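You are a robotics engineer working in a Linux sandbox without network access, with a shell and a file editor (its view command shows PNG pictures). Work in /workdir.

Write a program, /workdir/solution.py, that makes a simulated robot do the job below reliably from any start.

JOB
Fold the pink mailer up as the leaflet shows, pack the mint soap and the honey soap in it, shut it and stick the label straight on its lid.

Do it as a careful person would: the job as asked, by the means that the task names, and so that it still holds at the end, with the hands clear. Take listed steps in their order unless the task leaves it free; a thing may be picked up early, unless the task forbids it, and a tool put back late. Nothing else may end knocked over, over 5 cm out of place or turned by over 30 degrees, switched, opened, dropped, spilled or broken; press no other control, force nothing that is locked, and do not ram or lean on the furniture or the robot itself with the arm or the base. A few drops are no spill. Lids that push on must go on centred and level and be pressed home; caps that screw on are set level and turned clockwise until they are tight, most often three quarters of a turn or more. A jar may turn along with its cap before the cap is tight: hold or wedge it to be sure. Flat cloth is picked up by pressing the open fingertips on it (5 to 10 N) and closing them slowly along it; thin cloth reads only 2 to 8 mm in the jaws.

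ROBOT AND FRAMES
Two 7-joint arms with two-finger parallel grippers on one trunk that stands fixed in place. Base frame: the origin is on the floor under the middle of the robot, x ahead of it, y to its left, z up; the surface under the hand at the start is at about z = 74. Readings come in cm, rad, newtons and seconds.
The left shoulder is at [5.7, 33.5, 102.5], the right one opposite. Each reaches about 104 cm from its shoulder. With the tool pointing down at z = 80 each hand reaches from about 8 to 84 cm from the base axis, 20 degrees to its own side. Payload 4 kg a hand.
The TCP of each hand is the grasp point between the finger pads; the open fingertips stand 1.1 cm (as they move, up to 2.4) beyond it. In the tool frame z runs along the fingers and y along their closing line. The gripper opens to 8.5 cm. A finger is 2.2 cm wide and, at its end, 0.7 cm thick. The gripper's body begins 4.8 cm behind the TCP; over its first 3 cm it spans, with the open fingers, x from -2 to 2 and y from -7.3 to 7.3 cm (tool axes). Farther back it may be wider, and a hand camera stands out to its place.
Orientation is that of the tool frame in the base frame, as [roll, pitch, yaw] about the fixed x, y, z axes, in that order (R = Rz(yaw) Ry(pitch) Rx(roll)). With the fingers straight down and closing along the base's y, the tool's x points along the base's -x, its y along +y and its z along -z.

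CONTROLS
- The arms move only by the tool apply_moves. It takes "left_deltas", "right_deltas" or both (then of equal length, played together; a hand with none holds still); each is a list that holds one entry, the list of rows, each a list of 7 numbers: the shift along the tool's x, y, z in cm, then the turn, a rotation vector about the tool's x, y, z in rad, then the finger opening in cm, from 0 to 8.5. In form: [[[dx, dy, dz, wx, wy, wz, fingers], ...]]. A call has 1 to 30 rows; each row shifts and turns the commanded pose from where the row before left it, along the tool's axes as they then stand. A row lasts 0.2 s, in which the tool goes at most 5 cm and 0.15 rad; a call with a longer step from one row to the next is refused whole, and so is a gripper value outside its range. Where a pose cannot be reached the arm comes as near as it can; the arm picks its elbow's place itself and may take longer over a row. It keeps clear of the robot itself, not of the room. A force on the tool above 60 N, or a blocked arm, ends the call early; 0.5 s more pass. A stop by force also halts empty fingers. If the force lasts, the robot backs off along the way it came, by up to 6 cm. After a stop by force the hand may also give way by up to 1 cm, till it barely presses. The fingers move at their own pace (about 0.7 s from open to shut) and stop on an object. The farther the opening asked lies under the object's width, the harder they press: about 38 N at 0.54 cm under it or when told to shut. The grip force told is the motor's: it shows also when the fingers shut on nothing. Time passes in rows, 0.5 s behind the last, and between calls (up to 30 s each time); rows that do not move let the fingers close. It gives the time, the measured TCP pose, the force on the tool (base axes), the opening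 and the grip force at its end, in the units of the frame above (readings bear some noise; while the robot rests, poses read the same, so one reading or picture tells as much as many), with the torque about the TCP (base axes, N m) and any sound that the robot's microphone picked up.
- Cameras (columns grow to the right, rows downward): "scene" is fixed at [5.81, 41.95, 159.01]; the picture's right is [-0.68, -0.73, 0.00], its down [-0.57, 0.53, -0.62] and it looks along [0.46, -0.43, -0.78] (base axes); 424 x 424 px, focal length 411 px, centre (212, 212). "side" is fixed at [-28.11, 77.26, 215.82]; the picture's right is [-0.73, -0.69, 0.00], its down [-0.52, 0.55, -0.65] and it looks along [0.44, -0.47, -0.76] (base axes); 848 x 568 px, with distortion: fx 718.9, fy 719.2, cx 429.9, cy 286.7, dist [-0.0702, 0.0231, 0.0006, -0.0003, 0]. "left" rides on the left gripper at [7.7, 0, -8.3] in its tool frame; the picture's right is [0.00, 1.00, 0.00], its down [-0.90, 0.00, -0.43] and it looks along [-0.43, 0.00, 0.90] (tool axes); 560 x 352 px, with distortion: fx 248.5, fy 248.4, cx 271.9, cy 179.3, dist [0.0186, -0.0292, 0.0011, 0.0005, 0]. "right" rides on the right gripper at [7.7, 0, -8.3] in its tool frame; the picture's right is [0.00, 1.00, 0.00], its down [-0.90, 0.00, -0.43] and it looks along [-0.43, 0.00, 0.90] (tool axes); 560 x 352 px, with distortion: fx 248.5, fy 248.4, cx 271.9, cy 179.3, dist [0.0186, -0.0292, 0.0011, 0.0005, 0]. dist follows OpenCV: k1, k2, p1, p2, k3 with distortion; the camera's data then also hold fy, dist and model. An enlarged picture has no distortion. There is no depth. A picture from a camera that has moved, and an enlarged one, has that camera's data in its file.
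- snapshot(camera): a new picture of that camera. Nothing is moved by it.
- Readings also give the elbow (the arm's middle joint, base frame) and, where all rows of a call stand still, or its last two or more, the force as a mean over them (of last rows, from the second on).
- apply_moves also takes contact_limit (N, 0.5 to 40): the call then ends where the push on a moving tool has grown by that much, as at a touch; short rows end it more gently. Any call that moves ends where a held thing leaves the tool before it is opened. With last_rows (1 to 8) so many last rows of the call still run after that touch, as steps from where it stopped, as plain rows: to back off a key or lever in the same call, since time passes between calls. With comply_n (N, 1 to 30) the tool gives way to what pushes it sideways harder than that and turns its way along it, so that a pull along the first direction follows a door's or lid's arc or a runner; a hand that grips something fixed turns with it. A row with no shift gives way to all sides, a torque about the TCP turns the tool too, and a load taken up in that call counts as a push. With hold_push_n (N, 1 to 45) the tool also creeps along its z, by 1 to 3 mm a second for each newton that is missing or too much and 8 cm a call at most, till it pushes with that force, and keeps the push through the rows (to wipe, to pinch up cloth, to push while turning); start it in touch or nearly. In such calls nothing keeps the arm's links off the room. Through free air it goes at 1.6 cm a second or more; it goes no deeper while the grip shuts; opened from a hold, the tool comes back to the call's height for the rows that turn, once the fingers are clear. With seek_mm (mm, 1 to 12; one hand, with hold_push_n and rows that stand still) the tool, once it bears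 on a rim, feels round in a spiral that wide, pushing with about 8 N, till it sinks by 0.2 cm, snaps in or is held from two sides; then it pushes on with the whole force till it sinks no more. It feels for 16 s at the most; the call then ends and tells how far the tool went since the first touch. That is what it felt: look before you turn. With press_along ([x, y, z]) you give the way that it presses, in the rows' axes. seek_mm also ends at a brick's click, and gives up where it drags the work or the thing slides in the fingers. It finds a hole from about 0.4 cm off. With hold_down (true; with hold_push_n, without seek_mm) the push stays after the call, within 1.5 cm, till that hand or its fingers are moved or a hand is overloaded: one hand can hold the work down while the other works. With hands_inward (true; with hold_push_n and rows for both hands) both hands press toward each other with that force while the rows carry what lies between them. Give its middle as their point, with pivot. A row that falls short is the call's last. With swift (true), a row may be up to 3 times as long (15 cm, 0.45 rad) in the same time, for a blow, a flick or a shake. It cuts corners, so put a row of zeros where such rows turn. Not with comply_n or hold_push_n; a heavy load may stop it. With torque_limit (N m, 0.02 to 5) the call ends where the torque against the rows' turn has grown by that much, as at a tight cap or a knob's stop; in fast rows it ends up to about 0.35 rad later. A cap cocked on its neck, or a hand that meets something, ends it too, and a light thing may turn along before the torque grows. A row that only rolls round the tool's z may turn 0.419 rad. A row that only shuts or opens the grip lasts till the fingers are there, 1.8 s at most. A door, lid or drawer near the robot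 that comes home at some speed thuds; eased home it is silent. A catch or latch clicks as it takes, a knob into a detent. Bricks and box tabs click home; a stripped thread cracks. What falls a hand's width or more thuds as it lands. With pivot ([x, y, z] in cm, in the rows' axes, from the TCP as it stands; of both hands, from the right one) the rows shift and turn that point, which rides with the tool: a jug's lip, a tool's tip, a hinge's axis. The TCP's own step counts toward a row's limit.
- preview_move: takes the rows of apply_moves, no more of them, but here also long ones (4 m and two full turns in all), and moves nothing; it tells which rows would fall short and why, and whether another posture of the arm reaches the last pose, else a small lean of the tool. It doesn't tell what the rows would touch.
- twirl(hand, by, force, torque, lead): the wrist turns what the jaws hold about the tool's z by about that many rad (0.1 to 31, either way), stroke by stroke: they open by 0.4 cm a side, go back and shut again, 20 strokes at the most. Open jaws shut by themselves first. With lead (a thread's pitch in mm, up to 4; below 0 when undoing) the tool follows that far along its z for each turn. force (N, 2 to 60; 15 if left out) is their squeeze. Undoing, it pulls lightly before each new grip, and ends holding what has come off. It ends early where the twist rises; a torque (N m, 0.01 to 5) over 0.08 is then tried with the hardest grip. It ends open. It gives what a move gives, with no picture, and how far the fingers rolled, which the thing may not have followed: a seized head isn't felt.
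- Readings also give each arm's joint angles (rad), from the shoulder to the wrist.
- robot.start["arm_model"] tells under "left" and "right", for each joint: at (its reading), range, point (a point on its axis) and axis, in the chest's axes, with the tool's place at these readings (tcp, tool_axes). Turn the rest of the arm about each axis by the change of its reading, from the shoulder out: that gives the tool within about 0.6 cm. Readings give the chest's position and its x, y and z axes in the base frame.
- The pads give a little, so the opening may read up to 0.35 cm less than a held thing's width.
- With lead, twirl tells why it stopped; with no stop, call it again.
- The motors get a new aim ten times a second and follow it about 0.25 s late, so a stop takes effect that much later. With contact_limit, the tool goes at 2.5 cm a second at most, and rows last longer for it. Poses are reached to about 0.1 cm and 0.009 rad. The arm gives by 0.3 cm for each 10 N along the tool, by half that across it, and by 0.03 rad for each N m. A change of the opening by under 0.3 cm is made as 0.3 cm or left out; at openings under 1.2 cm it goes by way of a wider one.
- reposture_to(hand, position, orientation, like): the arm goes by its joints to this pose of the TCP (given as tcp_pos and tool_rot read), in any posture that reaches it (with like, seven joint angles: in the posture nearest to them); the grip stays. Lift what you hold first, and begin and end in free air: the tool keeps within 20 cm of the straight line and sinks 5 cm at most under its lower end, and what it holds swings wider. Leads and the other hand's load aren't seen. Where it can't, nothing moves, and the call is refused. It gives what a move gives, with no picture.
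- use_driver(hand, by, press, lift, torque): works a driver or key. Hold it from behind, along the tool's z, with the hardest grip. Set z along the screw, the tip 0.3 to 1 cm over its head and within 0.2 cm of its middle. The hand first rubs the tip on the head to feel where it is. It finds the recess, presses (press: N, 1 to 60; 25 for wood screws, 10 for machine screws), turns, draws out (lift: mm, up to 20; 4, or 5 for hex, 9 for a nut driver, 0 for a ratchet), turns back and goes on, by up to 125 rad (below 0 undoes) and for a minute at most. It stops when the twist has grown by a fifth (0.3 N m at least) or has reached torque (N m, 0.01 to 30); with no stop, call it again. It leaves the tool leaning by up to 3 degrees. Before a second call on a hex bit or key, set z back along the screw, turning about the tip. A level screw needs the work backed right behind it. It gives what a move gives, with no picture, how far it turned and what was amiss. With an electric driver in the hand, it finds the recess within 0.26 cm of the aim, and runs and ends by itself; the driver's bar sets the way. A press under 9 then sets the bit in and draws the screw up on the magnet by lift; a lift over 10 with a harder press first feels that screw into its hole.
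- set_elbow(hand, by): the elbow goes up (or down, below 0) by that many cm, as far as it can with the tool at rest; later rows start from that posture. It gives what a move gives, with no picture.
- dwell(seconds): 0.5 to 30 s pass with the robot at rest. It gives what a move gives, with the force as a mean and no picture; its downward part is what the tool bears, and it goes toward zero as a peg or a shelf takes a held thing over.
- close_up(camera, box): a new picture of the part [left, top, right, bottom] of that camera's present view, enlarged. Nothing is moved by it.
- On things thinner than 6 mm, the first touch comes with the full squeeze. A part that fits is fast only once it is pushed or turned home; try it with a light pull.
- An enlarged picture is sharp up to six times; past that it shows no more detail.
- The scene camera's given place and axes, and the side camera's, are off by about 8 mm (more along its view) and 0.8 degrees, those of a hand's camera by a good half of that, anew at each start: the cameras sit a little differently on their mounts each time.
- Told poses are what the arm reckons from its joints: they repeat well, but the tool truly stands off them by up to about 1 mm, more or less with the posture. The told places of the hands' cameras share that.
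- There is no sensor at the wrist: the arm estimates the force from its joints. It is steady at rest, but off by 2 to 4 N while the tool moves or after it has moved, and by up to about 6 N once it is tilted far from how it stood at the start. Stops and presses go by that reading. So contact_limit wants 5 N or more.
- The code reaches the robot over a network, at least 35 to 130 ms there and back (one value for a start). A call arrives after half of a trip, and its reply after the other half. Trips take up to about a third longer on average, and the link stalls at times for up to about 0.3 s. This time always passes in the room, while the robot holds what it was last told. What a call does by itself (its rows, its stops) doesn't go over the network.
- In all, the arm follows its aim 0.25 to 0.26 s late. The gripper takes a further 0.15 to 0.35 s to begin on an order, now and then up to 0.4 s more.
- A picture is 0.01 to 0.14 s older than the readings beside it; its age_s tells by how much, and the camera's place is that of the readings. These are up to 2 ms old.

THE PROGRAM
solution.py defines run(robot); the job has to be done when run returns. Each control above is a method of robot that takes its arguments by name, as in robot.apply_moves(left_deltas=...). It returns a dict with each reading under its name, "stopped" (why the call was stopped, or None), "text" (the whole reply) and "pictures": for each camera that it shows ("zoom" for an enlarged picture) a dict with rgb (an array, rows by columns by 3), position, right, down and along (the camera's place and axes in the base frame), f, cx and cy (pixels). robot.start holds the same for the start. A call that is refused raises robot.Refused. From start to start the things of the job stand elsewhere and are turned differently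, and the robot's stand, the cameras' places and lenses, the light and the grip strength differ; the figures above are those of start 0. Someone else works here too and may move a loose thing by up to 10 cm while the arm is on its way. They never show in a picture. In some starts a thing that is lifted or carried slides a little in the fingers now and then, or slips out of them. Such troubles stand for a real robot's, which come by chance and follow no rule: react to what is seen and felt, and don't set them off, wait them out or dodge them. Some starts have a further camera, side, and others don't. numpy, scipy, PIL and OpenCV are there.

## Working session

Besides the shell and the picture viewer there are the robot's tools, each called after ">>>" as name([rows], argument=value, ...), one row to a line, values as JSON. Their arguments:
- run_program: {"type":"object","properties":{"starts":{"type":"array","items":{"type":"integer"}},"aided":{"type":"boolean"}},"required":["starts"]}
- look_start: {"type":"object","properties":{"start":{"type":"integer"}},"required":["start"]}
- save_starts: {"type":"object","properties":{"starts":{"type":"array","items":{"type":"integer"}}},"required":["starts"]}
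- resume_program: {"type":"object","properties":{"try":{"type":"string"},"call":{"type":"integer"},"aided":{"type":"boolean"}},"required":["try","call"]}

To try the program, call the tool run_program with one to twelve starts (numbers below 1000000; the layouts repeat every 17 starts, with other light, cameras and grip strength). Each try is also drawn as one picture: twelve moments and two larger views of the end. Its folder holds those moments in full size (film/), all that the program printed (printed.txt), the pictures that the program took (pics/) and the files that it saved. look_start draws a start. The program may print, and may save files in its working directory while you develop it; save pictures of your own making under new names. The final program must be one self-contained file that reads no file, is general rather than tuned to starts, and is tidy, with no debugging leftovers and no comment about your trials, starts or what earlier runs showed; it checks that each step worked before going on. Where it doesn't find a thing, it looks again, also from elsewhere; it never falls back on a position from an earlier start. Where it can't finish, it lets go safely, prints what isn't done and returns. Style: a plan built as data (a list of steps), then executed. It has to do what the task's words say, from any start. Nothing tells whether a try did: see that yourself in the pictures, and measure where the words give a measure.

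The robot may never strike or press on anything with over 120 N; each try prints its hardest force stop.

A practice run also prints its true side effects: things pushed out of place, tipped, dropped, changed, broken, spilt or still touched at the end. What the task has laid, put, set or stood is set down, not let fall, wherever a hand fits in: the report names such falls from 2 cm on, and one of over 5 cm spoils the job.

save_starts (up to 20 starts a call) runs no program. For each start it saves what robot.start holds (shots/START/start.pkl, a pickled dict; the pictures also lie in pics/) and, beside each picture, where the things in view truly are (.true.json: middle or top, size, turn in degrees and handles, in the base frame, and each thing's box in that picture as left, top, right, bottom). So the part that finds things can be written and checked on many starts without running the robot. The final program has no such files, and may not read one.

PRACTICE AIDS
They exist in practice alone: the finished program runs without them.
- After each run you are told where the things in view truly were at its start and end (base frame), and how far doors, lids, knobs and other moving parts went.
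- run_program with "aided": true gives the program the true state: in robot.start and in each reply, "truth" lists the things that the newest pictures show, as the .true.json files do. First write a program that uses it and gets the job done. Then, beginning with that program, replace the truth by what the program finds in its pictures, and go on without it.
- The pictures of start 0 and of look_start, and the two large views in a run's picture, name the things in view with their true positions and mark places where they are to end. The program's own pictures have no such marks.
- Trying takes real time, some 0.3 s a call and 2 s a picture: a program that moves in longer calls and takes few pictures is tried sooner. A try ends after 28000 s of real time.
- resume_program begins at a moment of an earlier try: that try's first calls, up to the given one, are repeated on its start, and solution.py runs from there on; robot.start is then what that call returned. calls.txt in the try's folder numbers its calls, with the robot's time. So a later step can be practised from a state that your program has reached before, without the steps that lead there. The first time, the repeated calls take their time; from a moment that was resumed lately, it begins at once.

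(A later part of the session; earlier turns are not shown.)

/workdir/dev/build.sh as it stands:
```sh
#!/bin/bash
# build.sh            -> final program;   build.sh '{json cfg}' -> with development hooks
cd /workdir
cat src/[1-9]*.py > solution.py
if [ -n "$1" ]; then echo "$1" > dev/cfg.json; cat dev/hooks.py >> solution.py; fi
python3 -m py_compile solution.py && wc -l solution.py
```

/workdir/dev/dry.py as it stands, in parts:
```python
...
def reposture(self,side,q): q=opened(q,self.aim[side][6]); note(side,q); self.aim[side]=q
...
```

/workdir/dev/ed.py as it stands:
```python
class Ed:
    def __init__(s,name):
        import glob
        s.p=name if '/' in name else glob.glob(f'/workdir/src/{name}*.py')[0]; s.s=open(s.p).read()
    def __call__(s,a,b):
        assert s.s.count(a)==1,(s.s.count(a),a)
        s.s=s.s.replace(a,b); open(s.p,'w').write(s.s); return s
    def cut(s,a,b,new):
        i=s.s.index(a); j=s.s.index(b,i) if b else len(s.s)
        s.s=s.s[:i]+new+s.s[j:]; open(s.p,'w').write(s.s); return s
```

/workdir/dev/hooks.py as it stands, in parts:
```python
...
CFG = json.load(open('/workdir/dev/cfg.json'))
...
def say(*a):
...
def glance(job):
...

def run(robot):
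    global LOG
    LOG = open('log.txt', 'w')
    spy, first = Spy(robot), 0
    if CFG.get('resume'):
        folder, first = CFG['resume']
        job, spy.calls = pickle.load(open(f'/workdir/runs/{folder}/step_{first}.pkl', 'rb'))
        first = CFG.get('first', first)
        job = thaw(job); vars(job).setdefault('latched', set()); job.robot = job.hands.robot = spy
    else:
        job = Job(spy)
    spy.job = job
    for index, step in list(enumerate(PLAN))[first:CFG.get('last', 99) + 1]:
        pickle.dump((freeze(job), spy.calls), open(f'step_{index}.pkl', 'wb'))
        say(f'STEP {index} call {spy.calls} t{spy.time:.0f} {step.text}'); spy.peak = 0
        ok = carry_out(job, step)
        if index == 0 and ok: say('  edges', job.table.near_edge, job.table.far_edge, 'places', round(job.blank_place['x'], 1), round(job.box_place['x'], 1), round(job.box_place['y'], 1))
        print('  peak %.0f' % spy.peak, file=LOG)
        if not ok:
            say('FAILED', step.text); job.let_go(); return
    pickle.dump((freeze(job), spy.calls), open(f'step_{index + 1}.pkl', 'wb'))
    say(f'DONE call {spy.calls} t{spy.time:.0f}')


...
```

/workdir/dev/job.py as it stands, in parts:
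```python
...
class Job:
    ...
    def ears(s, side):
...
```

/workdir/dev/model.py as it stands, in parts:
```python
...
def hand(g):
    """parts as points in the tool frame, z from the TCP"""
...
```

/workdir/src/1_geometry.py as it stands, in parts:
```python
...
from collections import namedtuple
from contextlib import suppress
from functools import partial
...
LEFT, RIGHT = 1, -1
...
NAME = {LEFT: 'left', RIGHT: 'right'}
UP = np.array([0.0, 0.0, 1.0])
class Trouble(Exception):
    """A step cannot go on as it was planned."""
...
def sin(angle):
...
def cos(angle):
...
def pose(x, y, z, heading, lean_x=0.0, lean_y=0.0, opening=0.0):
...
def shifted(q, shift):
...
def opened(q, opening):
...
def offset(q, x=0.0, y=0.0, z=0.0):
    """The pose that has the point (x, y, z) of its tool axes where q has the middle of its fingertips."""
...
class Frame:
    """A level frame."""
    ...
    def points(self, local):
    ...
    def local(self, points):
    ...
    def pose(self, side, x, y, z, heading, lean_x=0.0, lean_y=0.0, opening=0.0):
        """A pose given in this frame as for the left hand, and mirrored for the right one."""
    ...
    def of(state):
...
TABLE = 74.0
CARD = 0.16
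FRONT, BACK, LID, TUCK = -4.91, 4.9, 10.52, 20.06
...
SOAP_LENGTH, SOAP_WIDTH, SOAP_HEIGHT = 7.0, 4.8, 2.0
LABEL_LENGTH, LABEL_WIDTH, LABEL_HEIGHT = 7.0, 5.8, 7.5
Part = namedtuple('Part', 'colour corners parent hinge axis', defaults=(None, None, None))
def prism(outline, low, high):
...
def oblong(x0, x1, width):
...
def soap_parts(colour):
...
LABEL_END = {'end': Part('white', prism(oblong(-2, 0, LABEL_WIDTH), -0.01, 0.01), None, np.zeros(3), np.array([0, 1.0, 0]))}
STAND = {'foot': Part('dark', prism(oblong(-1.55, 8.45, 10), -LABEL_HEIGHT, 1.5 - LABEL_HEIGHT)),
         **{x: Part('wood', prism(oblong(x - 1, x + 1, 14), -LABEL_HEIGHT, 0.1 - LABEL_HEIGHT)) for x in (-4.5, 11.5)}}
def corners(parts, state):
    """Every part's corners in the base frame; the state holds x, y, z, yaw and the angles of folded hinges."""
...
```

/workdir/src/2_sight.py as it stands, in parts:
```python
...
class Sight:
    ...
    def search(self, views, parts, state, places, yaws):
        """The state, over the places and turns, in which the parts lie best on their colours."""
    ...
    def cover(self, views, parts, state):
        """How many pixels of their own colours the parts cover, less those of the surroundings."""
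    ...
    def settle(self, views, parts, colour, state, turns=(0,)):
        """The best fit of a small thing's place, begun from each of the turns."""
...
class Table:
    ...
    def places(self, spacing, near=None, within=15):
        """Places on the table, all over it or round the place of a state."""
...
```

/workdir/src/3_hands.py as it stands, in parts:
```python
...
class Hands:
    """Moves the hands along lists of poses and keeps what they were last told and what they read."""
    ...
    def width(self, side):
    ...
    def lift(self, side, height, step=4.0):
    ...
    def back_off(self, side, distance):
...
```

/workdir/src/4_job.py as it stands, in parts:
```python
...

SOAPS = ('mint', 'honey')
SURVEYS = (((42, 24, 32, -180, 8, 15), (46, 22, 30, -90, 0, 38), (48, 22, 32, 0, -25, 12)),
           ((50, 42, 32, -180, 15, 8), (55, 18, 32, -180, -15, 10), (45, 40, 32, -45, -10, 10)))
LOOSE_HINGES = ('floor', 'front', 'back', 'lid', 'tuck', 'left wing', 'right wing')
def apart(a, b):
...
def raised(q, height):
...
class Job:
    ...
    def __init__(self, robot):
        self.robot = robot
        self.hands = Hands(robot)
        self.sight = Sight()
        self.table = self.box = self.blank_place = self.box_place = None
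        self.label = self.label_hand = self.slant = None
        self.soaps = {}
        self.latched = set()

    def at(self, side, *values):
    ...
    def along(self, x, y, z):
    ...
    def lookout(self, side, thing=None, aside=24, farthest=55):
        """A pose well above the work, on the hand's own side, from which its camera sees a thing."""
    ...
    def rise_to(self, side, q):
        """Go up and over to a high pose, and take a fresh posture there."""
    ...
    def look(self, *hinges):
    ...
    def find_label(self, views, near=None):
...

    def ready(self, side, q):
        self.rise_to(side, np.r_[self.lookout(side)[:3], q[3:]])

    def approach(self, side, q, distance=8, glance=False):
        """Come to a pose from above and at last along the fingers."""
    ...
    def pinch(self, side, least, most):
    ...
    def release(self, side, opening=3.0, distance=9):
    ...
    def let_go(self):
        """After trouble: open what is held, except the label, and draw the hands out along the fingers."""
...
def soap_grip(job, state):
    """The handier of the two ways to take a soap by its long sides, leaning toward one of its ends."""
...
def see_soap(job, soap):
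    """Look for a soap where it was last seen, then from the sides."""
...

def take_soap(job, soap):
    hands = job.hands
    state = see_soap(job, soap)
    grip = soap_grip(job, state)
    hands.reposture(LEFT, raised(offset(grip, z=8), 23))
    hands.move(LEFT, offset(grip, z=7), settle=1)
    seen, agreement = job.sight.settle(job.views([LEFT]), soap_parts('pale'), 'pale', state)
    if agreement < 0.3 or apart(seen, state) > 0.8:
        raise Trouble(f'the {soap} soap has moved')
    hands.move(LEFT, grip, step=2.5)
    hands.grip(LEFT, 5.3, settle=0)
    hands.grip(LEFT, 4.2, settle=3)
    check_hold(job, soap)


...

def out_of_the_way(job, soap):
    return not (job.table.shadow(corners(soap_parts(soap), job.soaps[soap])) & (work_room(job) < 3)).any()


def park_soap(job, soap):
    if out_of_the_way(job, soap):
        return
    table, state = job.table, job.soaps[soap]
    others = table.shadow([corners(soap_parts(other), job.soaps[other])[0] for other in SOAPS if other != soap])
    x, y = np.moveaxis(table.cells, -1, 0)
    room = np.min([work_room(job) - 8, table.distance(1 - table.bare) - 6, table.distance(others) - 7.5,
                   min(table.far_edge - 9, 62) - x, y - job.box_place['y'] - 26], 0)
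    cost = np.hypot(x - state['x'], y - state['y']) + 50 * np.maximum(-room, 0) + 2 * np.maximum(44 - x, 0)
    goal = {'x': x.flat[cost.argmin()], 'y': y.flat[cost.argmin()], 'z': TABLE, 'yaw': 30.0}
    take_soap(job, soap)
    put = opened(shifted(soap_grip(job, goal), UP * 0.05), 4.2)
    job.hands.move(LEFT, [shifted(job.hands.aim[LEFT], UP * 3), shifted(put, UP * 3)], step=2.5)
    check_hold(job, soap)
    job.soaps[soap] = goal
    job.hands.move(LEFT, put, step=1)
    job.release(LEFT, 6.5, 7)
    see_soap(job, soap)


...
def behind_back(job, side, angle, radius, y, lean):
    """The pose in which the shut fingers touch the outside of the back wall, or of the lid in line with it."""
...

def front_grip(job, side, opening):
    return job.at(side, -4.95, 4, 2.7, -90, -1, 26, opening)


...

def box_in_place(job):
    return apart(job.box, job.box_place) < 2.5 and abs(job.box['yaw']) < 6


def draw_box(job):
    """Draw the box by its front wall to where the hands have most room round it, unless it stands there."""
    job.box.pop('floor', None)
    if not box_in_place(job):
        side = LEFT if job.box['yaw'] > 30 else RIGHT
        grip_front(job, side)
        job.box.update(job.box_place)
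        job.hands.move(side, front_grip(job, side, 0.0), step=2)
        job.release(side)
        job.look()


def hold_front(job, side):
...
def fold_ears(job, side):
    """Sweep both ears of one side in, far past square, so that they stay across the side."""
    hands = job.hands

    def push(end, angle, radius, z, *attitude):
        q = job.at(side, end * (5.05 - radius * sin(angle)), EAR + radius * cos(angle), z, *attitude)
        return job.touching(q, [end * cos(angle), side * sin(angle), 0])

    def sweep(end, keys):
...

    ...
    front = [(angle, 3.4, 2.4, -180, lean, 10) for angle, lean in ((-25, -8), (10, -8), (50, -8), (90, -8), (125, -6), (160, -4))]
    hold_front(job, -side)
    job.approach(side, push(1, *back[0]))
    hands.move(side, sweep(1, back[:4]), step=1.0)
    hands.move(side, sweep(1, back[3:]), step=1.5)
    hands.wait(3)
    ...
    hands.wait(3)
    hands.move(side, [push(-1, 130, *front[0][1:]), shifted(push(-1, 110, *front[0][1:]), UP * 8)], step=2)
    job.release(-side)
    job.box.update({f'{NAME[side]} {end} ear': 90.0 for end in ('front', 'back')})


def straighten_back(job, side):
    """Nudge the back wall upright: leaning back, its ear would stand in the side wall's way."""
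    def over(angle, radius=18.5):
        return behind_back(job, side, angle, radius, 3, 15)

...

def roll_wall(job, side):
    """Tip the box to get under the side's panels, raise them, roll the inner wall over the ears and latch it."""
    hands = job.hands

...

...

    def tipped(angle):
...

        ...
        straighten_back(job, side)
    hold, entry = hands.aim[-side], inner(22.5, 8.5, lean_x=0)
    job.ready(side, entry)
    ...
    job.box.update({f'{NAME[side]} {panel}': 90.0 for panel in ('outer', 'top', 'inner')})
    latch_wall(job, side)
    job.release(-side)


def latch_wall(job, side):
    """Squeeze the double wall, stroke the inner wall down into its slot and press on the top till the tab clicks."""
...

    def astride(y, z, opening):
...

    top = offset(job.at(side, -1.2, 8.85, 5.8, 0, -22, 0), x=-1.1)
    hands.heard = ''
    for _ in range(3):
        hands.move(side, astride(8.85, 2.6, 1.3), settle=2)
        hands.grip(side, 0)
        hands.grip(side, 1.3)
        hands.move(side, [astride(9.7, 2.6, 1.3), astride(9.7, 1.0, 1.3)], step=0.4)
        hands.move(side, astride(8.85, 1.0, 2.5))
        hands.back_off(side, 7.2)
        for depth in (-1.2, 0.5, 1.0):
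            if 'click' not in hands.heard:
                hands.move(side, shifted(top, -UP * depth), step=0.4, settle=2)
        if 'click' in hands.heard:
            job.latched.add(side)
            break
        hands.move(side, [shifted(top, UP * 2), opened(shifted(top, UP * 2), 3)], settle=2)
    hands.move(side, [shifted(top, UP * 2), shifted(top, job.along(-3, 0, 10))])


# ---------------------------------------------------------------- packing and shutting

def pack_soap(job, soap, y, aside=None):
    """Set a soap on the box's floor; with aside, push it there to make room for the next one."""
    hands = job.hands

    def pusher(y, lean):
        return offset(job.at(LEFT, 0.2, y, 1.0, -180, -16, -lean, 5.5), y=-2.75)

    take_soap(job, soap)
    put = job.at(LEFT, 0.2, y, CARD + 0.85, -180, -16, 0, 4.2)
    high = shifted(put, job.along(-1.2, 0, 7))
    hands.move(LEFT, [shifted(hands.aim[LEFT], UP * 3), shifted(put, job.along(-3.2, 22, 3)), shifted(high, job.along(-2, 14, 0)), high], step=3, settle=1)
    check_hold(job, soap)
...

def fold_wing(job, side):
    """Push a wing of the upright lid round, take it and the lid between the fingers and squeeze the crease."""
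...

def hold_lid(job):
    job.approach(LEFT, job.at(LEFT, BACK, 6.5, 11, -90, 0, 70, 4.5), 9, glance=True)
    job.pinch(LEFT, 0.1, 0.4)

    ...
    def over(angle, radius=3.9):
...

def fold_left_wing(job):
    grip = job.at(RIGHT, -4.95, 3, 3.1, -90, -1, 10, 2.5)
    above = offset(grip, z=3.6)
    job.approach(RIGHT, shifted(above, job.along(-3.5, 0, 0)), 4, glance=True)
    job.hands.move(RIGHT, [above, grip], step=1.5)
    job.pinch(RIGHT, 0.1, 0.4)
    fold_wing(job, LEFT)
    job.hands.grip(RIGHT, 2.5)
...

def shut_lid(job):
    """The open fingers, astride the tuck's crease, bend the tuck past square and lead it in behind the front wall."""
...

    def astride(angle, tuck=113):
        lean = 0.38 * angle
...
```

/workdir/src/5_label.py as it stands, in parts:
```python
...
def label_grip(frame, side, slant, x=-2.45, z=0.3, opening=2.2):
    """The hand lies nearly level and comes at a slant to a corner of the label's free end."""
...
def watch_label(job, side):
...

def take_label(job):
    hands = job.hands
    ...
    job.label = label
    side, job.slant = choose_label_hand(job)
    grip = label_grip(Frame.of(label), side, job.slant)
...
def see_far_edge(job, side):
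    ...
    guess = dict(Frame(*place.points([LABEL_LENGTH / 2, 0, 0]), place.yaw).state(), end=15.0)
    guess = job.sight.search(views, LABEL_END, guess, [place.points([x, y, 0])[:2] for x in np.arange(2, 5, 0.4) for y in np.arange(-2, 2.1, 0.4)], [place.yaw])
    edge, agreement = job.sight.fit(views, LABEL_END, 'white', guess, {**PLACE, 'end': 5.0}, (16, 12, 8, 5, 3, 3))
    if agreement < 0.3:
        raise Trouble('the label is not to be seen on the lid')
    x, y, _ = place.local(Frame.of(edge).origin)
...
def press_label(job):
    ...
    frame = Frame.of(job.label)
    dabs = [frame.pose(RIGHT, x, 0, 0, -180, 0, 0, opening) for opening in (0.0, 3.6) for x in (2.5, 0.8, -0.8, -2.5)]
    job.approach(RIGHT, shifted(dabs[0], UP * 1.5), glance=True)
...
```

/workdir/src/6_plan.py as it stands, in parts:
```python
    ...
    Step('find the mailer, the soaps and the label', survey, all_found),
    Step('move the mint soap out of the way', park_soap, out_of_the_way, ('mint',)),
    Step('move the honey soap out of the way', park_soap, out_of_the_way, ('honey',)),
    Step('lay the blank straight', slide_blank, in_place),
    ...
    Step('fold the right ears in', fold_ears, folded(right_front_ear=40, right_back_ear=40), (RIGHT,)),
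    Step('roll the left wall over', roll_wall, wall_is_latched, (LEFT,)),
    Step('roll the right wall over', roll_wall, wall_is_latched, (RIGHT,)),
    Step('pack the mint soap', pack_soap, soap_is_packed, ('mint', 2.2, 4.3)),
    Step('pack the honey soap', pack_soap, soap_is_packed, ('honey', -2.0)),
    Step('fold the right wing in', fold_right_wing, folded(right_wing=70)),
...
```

```bash
cd /workdir; cat > dev/e.py <<'E'
exec(open('/workdir/dev/ed.py').read())
g=Ed('1')
g('''STAND = {''','''BARE_LID = {'lid': Part('pink', prism(oblong(0.1, 1.1, LABEL_WIDTH), -0.01, 0.01))}
STAND = {''')
e=Ed('4')
e('''from contextlib''','''from contextlib''') if False else 0
g('from contextlib import suppress','from contextlib import contextmanager, suppress')
e('''        self.soaps = {}
        self.latched = set()
''','''        self.soaps, self.packed, self.latched = {}, {}, set()
''')
e('''    def ready(self, side, q):
        self.rise_to(side, np.r_[self.lookout(side)[:3], q[3:]])
''','''    def handier(self, poses_of):
        """The hand that has more room in the poses that it would have to take."""
        return max((RIGHT, LEFT), key=lambda side: min(8, *map(self.hands.arms[side].ease, poses_of(side))))

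    def ready(self, side, q):
        """Take the attitude of a pose, high up on the hand's own side."""
        x, y, z = self.lookout(side)[:3]
        self.rise_to(side, np.r_[x, side * min(side * y, 30), z, q[3:]])
''')
e.cut('def take_soap(job, soap):','def out_of_the_way','''@contextmanager
def soap_in_hand(job, soap):
    """Take a soap off the table. If there is trouble while it is held, it is brought back there."""
    hands = job.hands
    state = see_soap(job, soap)
    grip = soap_grip(job, state)
    hands.reposture(LEFT, raised(offset(grip, z=8), 23))
    hands.move(LEFT, offset(grip, z=7), settle=1)
    seen, agreement = job.sight.settle(job.views([LEFT]), soap_parts('pale'), 'pale', state)
    if agreement < 0.3 or apart(seen, state) > 0.8:
        raise Trouble(f'the {soap} soap has moved')
    hands.move(LEFT, grip, step=2.5)
    hands.grip(LEFT, 5.3, settle=0)
    hands.grip(LEFT, SOAP_GRIP, settle=3)
    check_hold(job, soap)
    try:
        yield
    except Trouble:
        if holds_soap(job):
            back = opened(shifted(grip, UP * 0.05), SOAP_GRIP)
            hands.move(LEFT, [raised(hands.aim[LEFT], 9), raised(back, 9), back], step=2.5)
        raise


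def holds_soap(job):
    return job.hands.aim[LEFT][6] == SOAP_GRIP and abs(job.hands.width(LEFT) - SOAP_WIDTH) < 0.35


def check_hold(job, soap):
    if not holds_soap(job):
        raise Trouble(f'the {soap} soap is not in the hand')


''')
e('''SOAPS = ('mint', 'honey')
''','''SOAPS = ('mint', 'honey')
SOAP_GRIP = 4.2
''')
e.cut("    take_soap(job, soap)\n    put = opened(","    job.release(LEFT, 6.5, 7)",'''    put = opened(shifted(soap_grip(job, goal), UP * 0.05), SOAP_GRIP)
    with soap_in_hand(job, soap):
        job.hands.move(LEFT, [shifted(job.hands.aim[LEFT], UP * 3), shifted(put, UP * 3)], step=2.5)
        job.soaps[soap] = goal
        job.hands.move(LEFT, put, step=1)
''')
e('''def park_soap(job, soap):
    if out_of_the_way(job, soap):
        return
''','''def is_parked(job, soap):
    if soap in job.handled:
        see_soap(job, soap)
    return out_of_the_way(job, soap)


def park_soap(job, soap):
    if out_of_the_way(job, soap):
        return
''') if False else 0
e.cut('def front_grip(job, side, opening):','def box_in_place','''def front_way(job, side):
    """The way to the grip on the front wall: from above, or from the front once the lid's flaps overhang the box."""
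    if job.box.get('right wing', 0) < 45:
        grip = job.at(side, -4.95, 4, 2.7, -90, -1, 26, 4.0)
        return [offset(grip, z=4), grip]
    grip = job.at(side, -4.95, 3, 3.1, -90, -1, 10, 2.5)
    above = offset(grip, z=3.6)
    return [shifted(above, job.along(-3.5, 0, 0)), above, grip]


def grip_front(job, side):
    first, *rest = front_way(job, side)
    job.approach(side, first, 4, glance=True)
    job.hands.move(side, rest, step=1.5)
    job.pinch(side, 0.1, 0.4)


def release_front(job, side):
    way = front_way(job, side)[::-1]
    job.hands.grip(side, way[0][6])
    job.hands.move(side, way[1:] + [offset(way[-1], z=5)], step=2.5)


''')
e('''        side = LEFT if job.box['yaw'] > 30 else RIGHT
        grip_front(job, side)
        job.box.update(job.box_place)
        job.hands.move(side, front_grip(job, side, 0.0), step=2)
        job.release(side)
''','''        side = job.handier(lambda side: [front_way(job, side)[-1], raised(front_way(job, side)[0], 23)])
        grip_front(job, side)
        job.box.update(job.box_place)
        job.hands.move(side, opened(front_way(job, side)[-1], 0), step=2)
        release_front(job, side)
''')
e('''UP * 8)], step=2)
    job.release(-side)
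''','''UP * 8)], step=2)
    release_front(job, -side)
''')
e.cut("        return behind_back(job, side, angle, radius, 3, 15)","def roll_wall",'''        return behind_back(job, side, angle, radius, 3, 32)

    job.ready(side, over(68))
    job.hands.move(side, [raised(over(68), 24), over(68)])
    job.hands.move(side, [over(78), over(94)], step=2)
    job.hands.move(side, [over(80), over(72, 19), over(72, 24)], step=2)


''')
e('''def roll_wall(job, side):
    """Tip the box to get under the side's panels, raise them, roll the inner wall over the ears and latch it."""''',
'''def roll_wall(job, side):
    """Tip the box to get under the side's panels, raise them and roll the inner wall over the ears."""''')
e('''    hold_front(job, -side)
    if job.box['back'] < 87.5:
        straighten_back(job, side)
    hold, entry''','''    hold, entry''')
e('''    latch_wall(job, side)
    job.release(-side)
''','')
e.cut("    top = offset(job.at(side, -1.2, 8.85, 5.8","# ---------------------------------------------------------------- packing",'''    top = offset(job.at(side, -1.2, 8.85, 5.8, 0, -22, 0), x=-1.1)
    for _ in range(3):
        if hands.aim[side][2] > top[2] + 5:
            job.approach(side, opened(shifted(top, UP * 2), 3))
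        hands.move(side, astride(8.85, 2.6, 1.3), settle=2)
        hands.grip(side, 0)
        hands.grip(side, 1.3)
        hands.move(side, [astride(9.7, 2.6, 1.3), astride(9.7, 1.0, 1.3)], step=0.4)
        hands.move(side, astride(8.85, 1.0, 2.5))
        hands.back_off(side, 7.2)
        for depth in (-1.2, 0.5, 1.0):
            if 'click' not in hands.heard:
                hands.move(side, shifted(top, -UP * depth), step=0.4, settle=2)
        if 'click' in hands.heard:
            job.latched.add(side)
            break
        hands.move(side, [shifted(top, UP * 2), opened(shifted(top, UP * 2), 3)], settle=2)
    hands.move(side, [shifted(top, UP * 2), shifted(top, job.along(-3, 0, 10))])


def build_wall(job, side):
    hold_front(job, -side)
    if job.box['back'] < 87.5:
        straighten_back(job, side)
    job.hands.heard = ''
    if job.box.get(NAME[side] + ' outer', 0) < 70:
        roll_wall(job, side)
    latch_wall(job, side)
    release_front(job, -side)


''')
e.cut("def pack_soap(job, soap, y, aside=None):","def fold_wing",'''def soap_place(job):
    """Where the next soap is set in the box, as Y and height: beside the one in there, or on it if it leaves no room."""
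    if not job.packed:
        return 2.2, CARD
    other, = job.packed.values()
    for y in (-2.0, 2.0):
        if (np.sign(y) * (y - other[:, 1])).min() > 3.3:
            return y, CARD
    return np.clip(other[:, 1].mean(), -2, 2), CARD + SOAP_HEIGHT


def pack_soap(job, soap):
    """Set a soap down in the box; the first one is then pushed aside to make room for the next."""
    hands = job.hands

    def pusher(y, lean):
        return offset(job.at(LEFT, 0.2, y, 1.0, -180, -16, -lean, 5.5), y=-2.75)

    draw_box(job)
    y, z = soap_place(job)
    put = job.at(LEFT, 0.2, y, z + 0.85, -180, -16, 0, SOAP_GRIP)
    high = job.at(LEFT, -1, y, 8, -180, -16, 0, SOAP_GRIP)
    with soap_in_hand(job, soap):
        way = [shifted(hands.aim[LEFT], UP * 3), shifted(high, job.along(-2, 22, -4)), shifted(high, job.along(-2, 14, 0)), high]
        hands.move(LEFT, way, step=3, settle=1)
        check_hold(job, soap)
        job.glance()
        hands.move(LEFT, [shifted(put, UP * 2), put], step=1.5)
    hands.grip(LEFT, 5.5)
    if not job.packed:
        hands.move(LEFT, [pusher(y - 2.75, 8), pusher(y - 2.3, 16), pusher(1.9, 16), pusher(1.55, 16)], step=0.7)
    hands.back_off(LEFT, 9)


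def soap_is_packed(job, soap):
    job.look()
    views, parts, frame = job.views(), soap_parts(soap), Frame.of(job.box)
    state = job.sight.search(views, parts, {'z': TABLE + soap_place(job)[1]}, job.table.places(0.5, job.box, 9), job.box['yaw'] + np.arange(0, 180, 30))
    x, y, _ = frame.local(Frame.of(state).origin)
    if abs(x) < 2.5 and abs(y) < 6.5 and job.sight.cover(views, parts, state) > 200:
        job.packed[soap] = frame.local(corners(parts, state)[0])
    return soap in job.packed


''')
e('''def hold_lid(job):
''','''def hold_lid(job):
    draw_box(job)
''')
e.cut("def fold_left_wing(job):","def shut_lid",'''def fold_left_wing(job):
    hold_front(job, RIGHT)
    fold_wing(job, LEFT)
    release_front(job, RIGHT)


''')
e.cut("    def astride(angle, tuck=113):",None,'''    def astride(side, angle, tuck=113):
        lean = 0.38 * angle
        down = gap * cos(angle - lean) / sin(tuck) - 0.12
        x = BACK - depth * sin(angle) - down * sin(angle + tuck) + CARD / 2 * cos(angle + tuck) + gap / 2 * cos(lean)
        z = LID - BACK + depth * cos(angle) + down * cos(angle + tuck) + CARD / 2 * sin(angle + tuck) + gap / 2 * sin(lean)
        return job.at(side, x, 0, z, -90, -lean, 0, gap)

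    def on_top(angle, back=1.6):
        return job.at(side, BACK - (depth - back) * sin(angle) - 3, 0, LID - BACK + (depth - back) * cos(angle) + CARD / 2, -90, 0, 0, 6)

    wide_open = job.box.get('lid', 0) < 60
    if wide_open:
        draw_box(job)
    side = job.handier(lambda side: [raised(astride(side, 0), 25), astride(side, 68)])
    if wide_open:
        first = astride(side, 0, 110)
        job.ready(side, first)
        hands.move(side, shifted(first, job.along(0.6, 0, 8)), settle=1)
        job.glance()
        hands.move(side, [shifted(first, job.along(0.6, 0, 4)), first], step=1.2)
        hands.move(side, [astride(side, angle) for angle in (8, 16, 24, 32, 40, 48, 54, 60, 64, 68)], step=0.8)
    else:
        job.approach(side, on_top(55, 2.5), glance=True)
    hands.move(side, on_top(70, 2.5), step=0.8, settle=2)
    hands.move(side, [on_top(80, 2), on_top(88), on_top(91)], step=0.6)
    hands.move(side, shifted(on_top(90), -UP * 0.6), step=0.4)
    hands.lift(side, 8, step=2)
    job.box.update(lid=90.0, tuck=88.0)
''')
l=Ed('5')
l('''    guess = job.sight.search(views, LABEL_END, guess, [place.points([x, y, 0])[:2] for x in np.arange(2, 5, 0.4) for y in np.arange(-2, 2.1, 0.4)], [place.yaw])
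''','''    places = [place.points([x, y, 0])[:2] for x in np.arange(2, 5, 0.3) for y in np.arange(-2, 2.1, 0.3)]
    guess = job.sight.search(views, {**LABEL_END, **BARE_LID}, guess, places, [place.yaw])
''')
l('''    if agreement < 0.3:
        raise Trouble('the label is not to be seen on the lid')''','''    if agreement < 0.4:
        raise Trouble('the label is not to be seen on the lid')''')
l.cut("def take_label(job):","    side, job.slant =",'''def see_label(job):
    """Look for the label's stand near where it was, then all over the table, with either hand."""
    for side in (RIGHT, LEFT):
        views = watch_label(job, side)
        label = job.find_label(views, job.label) or job.find_label(views)
        if label:
            job.label = label
            return label
    raise Trouble('the label is not on its stand')


def take_label(job):
    hands, label = job.hands, see_label(job)
''')
l.cut("    dabs = [frame.pose(RIGHT",None,'''    side = job.handier(lambda side: [frame.pose(side, 2.5, 0, 18, -180)])
    dabs = [frame.pose(side, x, 0, 0, -180, 0, 0, opening) for opening in (0.0, 3.6) for x in (2.5, 0.8, -0.8, -2.5)]
    job.approach(side, shifted(dabs[0], UP * 1.5), glance=True)
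    for dab in dabs:
        if job.hands.aim[side][6] != dab[6]:
            job.hands.grip(side, dab[6], settle=3)
        job.hands.move(side, [shifted(dab, UP * height) for height in (1.5, 0.3, -0.5, -0.5, -0.5, -0.5, 1.5)], step=0.7)
''')
p=Ed('6')
p("roll_wall, wall_is_latched, (LEFT,)","build_wall, wall_is_latched, (LEFT,)")("roll_wall, wall_is_latched, (RIGHT,)","build_wall, wall_is_latched, (RIGHT,)")
p("('mint', 2.2, 4.3)","('mint',)")("('honey', -2.0)","('honey',)")
h=Ed('dev/hooks.py')
h("vars(job).setdefault('latched', set());","vars(job).setdefault('latched', set()); vars(job).setdefault('packed', {});")
h('''def run(robot):''','''_move, _packed = Hands.move, soap_is_packed
STEP = [0]
def move(self, side, way, other=None, *a, **k):
    if STEP[0] in CFG.get('fine', []) and other is None and np.ndim(way) == 2:
        for q in way: _move(self, side, q, None, *a, **k)
    else: _move(self, side, way, other, *a, **k)
if CFG.get('fine'): Hands.move = move
def soap_is_packed(job, soap):
    out = _packed(job, soap); t = job.robot.T.get(soap + ' soap')
    if out: say('  packed', job.packed[soap].mean(0), job.packed[soap][:, 1].min().round(1), t and Frame.of(job.box).local(np.array(t['centre'])))
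    return out
PLAN = [s._replace(check=soap_is_packed) if s.check is _packed else s for s in PLAN]


def run(robot):''')
h("spy.peak = 0\n        ok","spy.peak = 0; STEP[0] = index\n        ok")
E
python3 dev/e.py; python3 dev/dry.py '[7,8,9,10,13,14,15,16,19]' 48,-3,0 48.9,16,3 50,9,0 47,5,0 2>&1 | cut -c1-220;  python3 dev/dry.py '[4,5]' 34,-3,0 34,16,0 42.5,-3,0 42.5,14,0 52.5,9,0 | cut -c1-220
```

```text
  box 34,-3,0 step 4 raise the front wall: ease 1.7 right raise_front:936 stretch 28.3 [ 21.  -5.  75. 180. -25.   0.   0.] [ 0.86  0.94 -1.02  2.4   1.49  1.2   0.09]
  box 34,-3,0 step 5 raise the back wall: ease 0.3 left raise_back:977 stretch 26.3 [ 32.  10.  75. -90.   0.  42.   0.] [-0.6   1.08 -0.85  2.44  0.03 -0.12  1.61]
  box 52.5,9,0 step 5 raise the back wall: ease -0.8 right raise_back:981 stretch 71.8 [ 62.   9.  97.  90.   0. -10.   0.] [ 0.44  1.06 -0.76  0.43  0.53  1.64  0.82]
```

```bash
cd /workdir; cat > dev/e.py <<'E'
exec(open('/workdir/dev/ed.py').read())
e=Ed('4')
e('''    hands.move(RIGHT, [over(angle, radius, 0, 10) for angle, radius in ((137, 4.8), (132, 12), (120, 17), (100, 19), (82, 19), (82, 23))], step=2)
''','''    hands.move(RIGHT, [over(137, 4.8, 0, 10), over(132, 12, 0, 10), over(120, 17, 0, 10), over(100, 19, 0, 18),
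                       over(82, 19, 0, 25), over(82, 23, 0, 25)], step=2)
''')
l=Ed('5')
l('''def see_far_edge(job, side):''','''def return_label(job):
    """Lay a label that is still in the hand back on its stand."""
    side, job.label_hand = job.label_hand, None
    grip = label_grip(Frame.of(job.label), side, job.slant, opening=0.0)
    job.hands.move(side, [raised(job.hands.aim[side], 15), raised(grip, 15), grip], step=2, most_turn=5)
    job.release(side, 2.2, 6)


def see_far_edge(job, side):''')
p=Ed('6')
p('''            job.let_go()
            print('Not done''','''            job.let_go()
            if job.label_hand:
                with suppress(Trouble):
                    return_label(job)
            print('Not done''')
h=Ed('dev/hooks.py')
h("    print(*a); print(*a, file=LOG, flush=True)","    if str(a[0]).startswith(('FAILED', 'DONE')): print(*a)\n    print(*a, file=LOG, flush=True)")
h("if any('heard' not in e for e in extra): print(line)","if any('heard' not in e for e in extra): print(line[:60], extra)")
E
python3 dev/e.py; cat > dev/sum.sh <<'E'
#!/bin/bash
# sum.sh RUNPREFIX : summary of hooked runs
for d in /workdir/runs/$1*; do echo "== $(basename $d): peaks $(grep 'peak' $d/log.txt | awk '{printf "%s ", $2}')"
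echo "   min glance $(grep glance@ $d/log.txt | awk '{print $3}' | sort -n | head -2 | tr '\n' ' ') max d $(grep glance@ $d/log.txt | awk '{print $5}' | sort -n | tail -2| tr '\n' ' ') min look $(grep look@ $d/log.txt | sed 's/.* ag //' | awk '{print $1}' | sort -n | head -2| tr '\n' ' ') straighten $(grep -c straighten $d/log.txt)"
grep '^  packed\|^  edge\|^  hand' $d/log.txt | cut -c1-120; grep '^  label' $d/log.txt | tail -1; done
E
chmod +x dev/sum.sh; dev/build.sh '{"fine":[16]}'
```

```text
1627 solution.py
```

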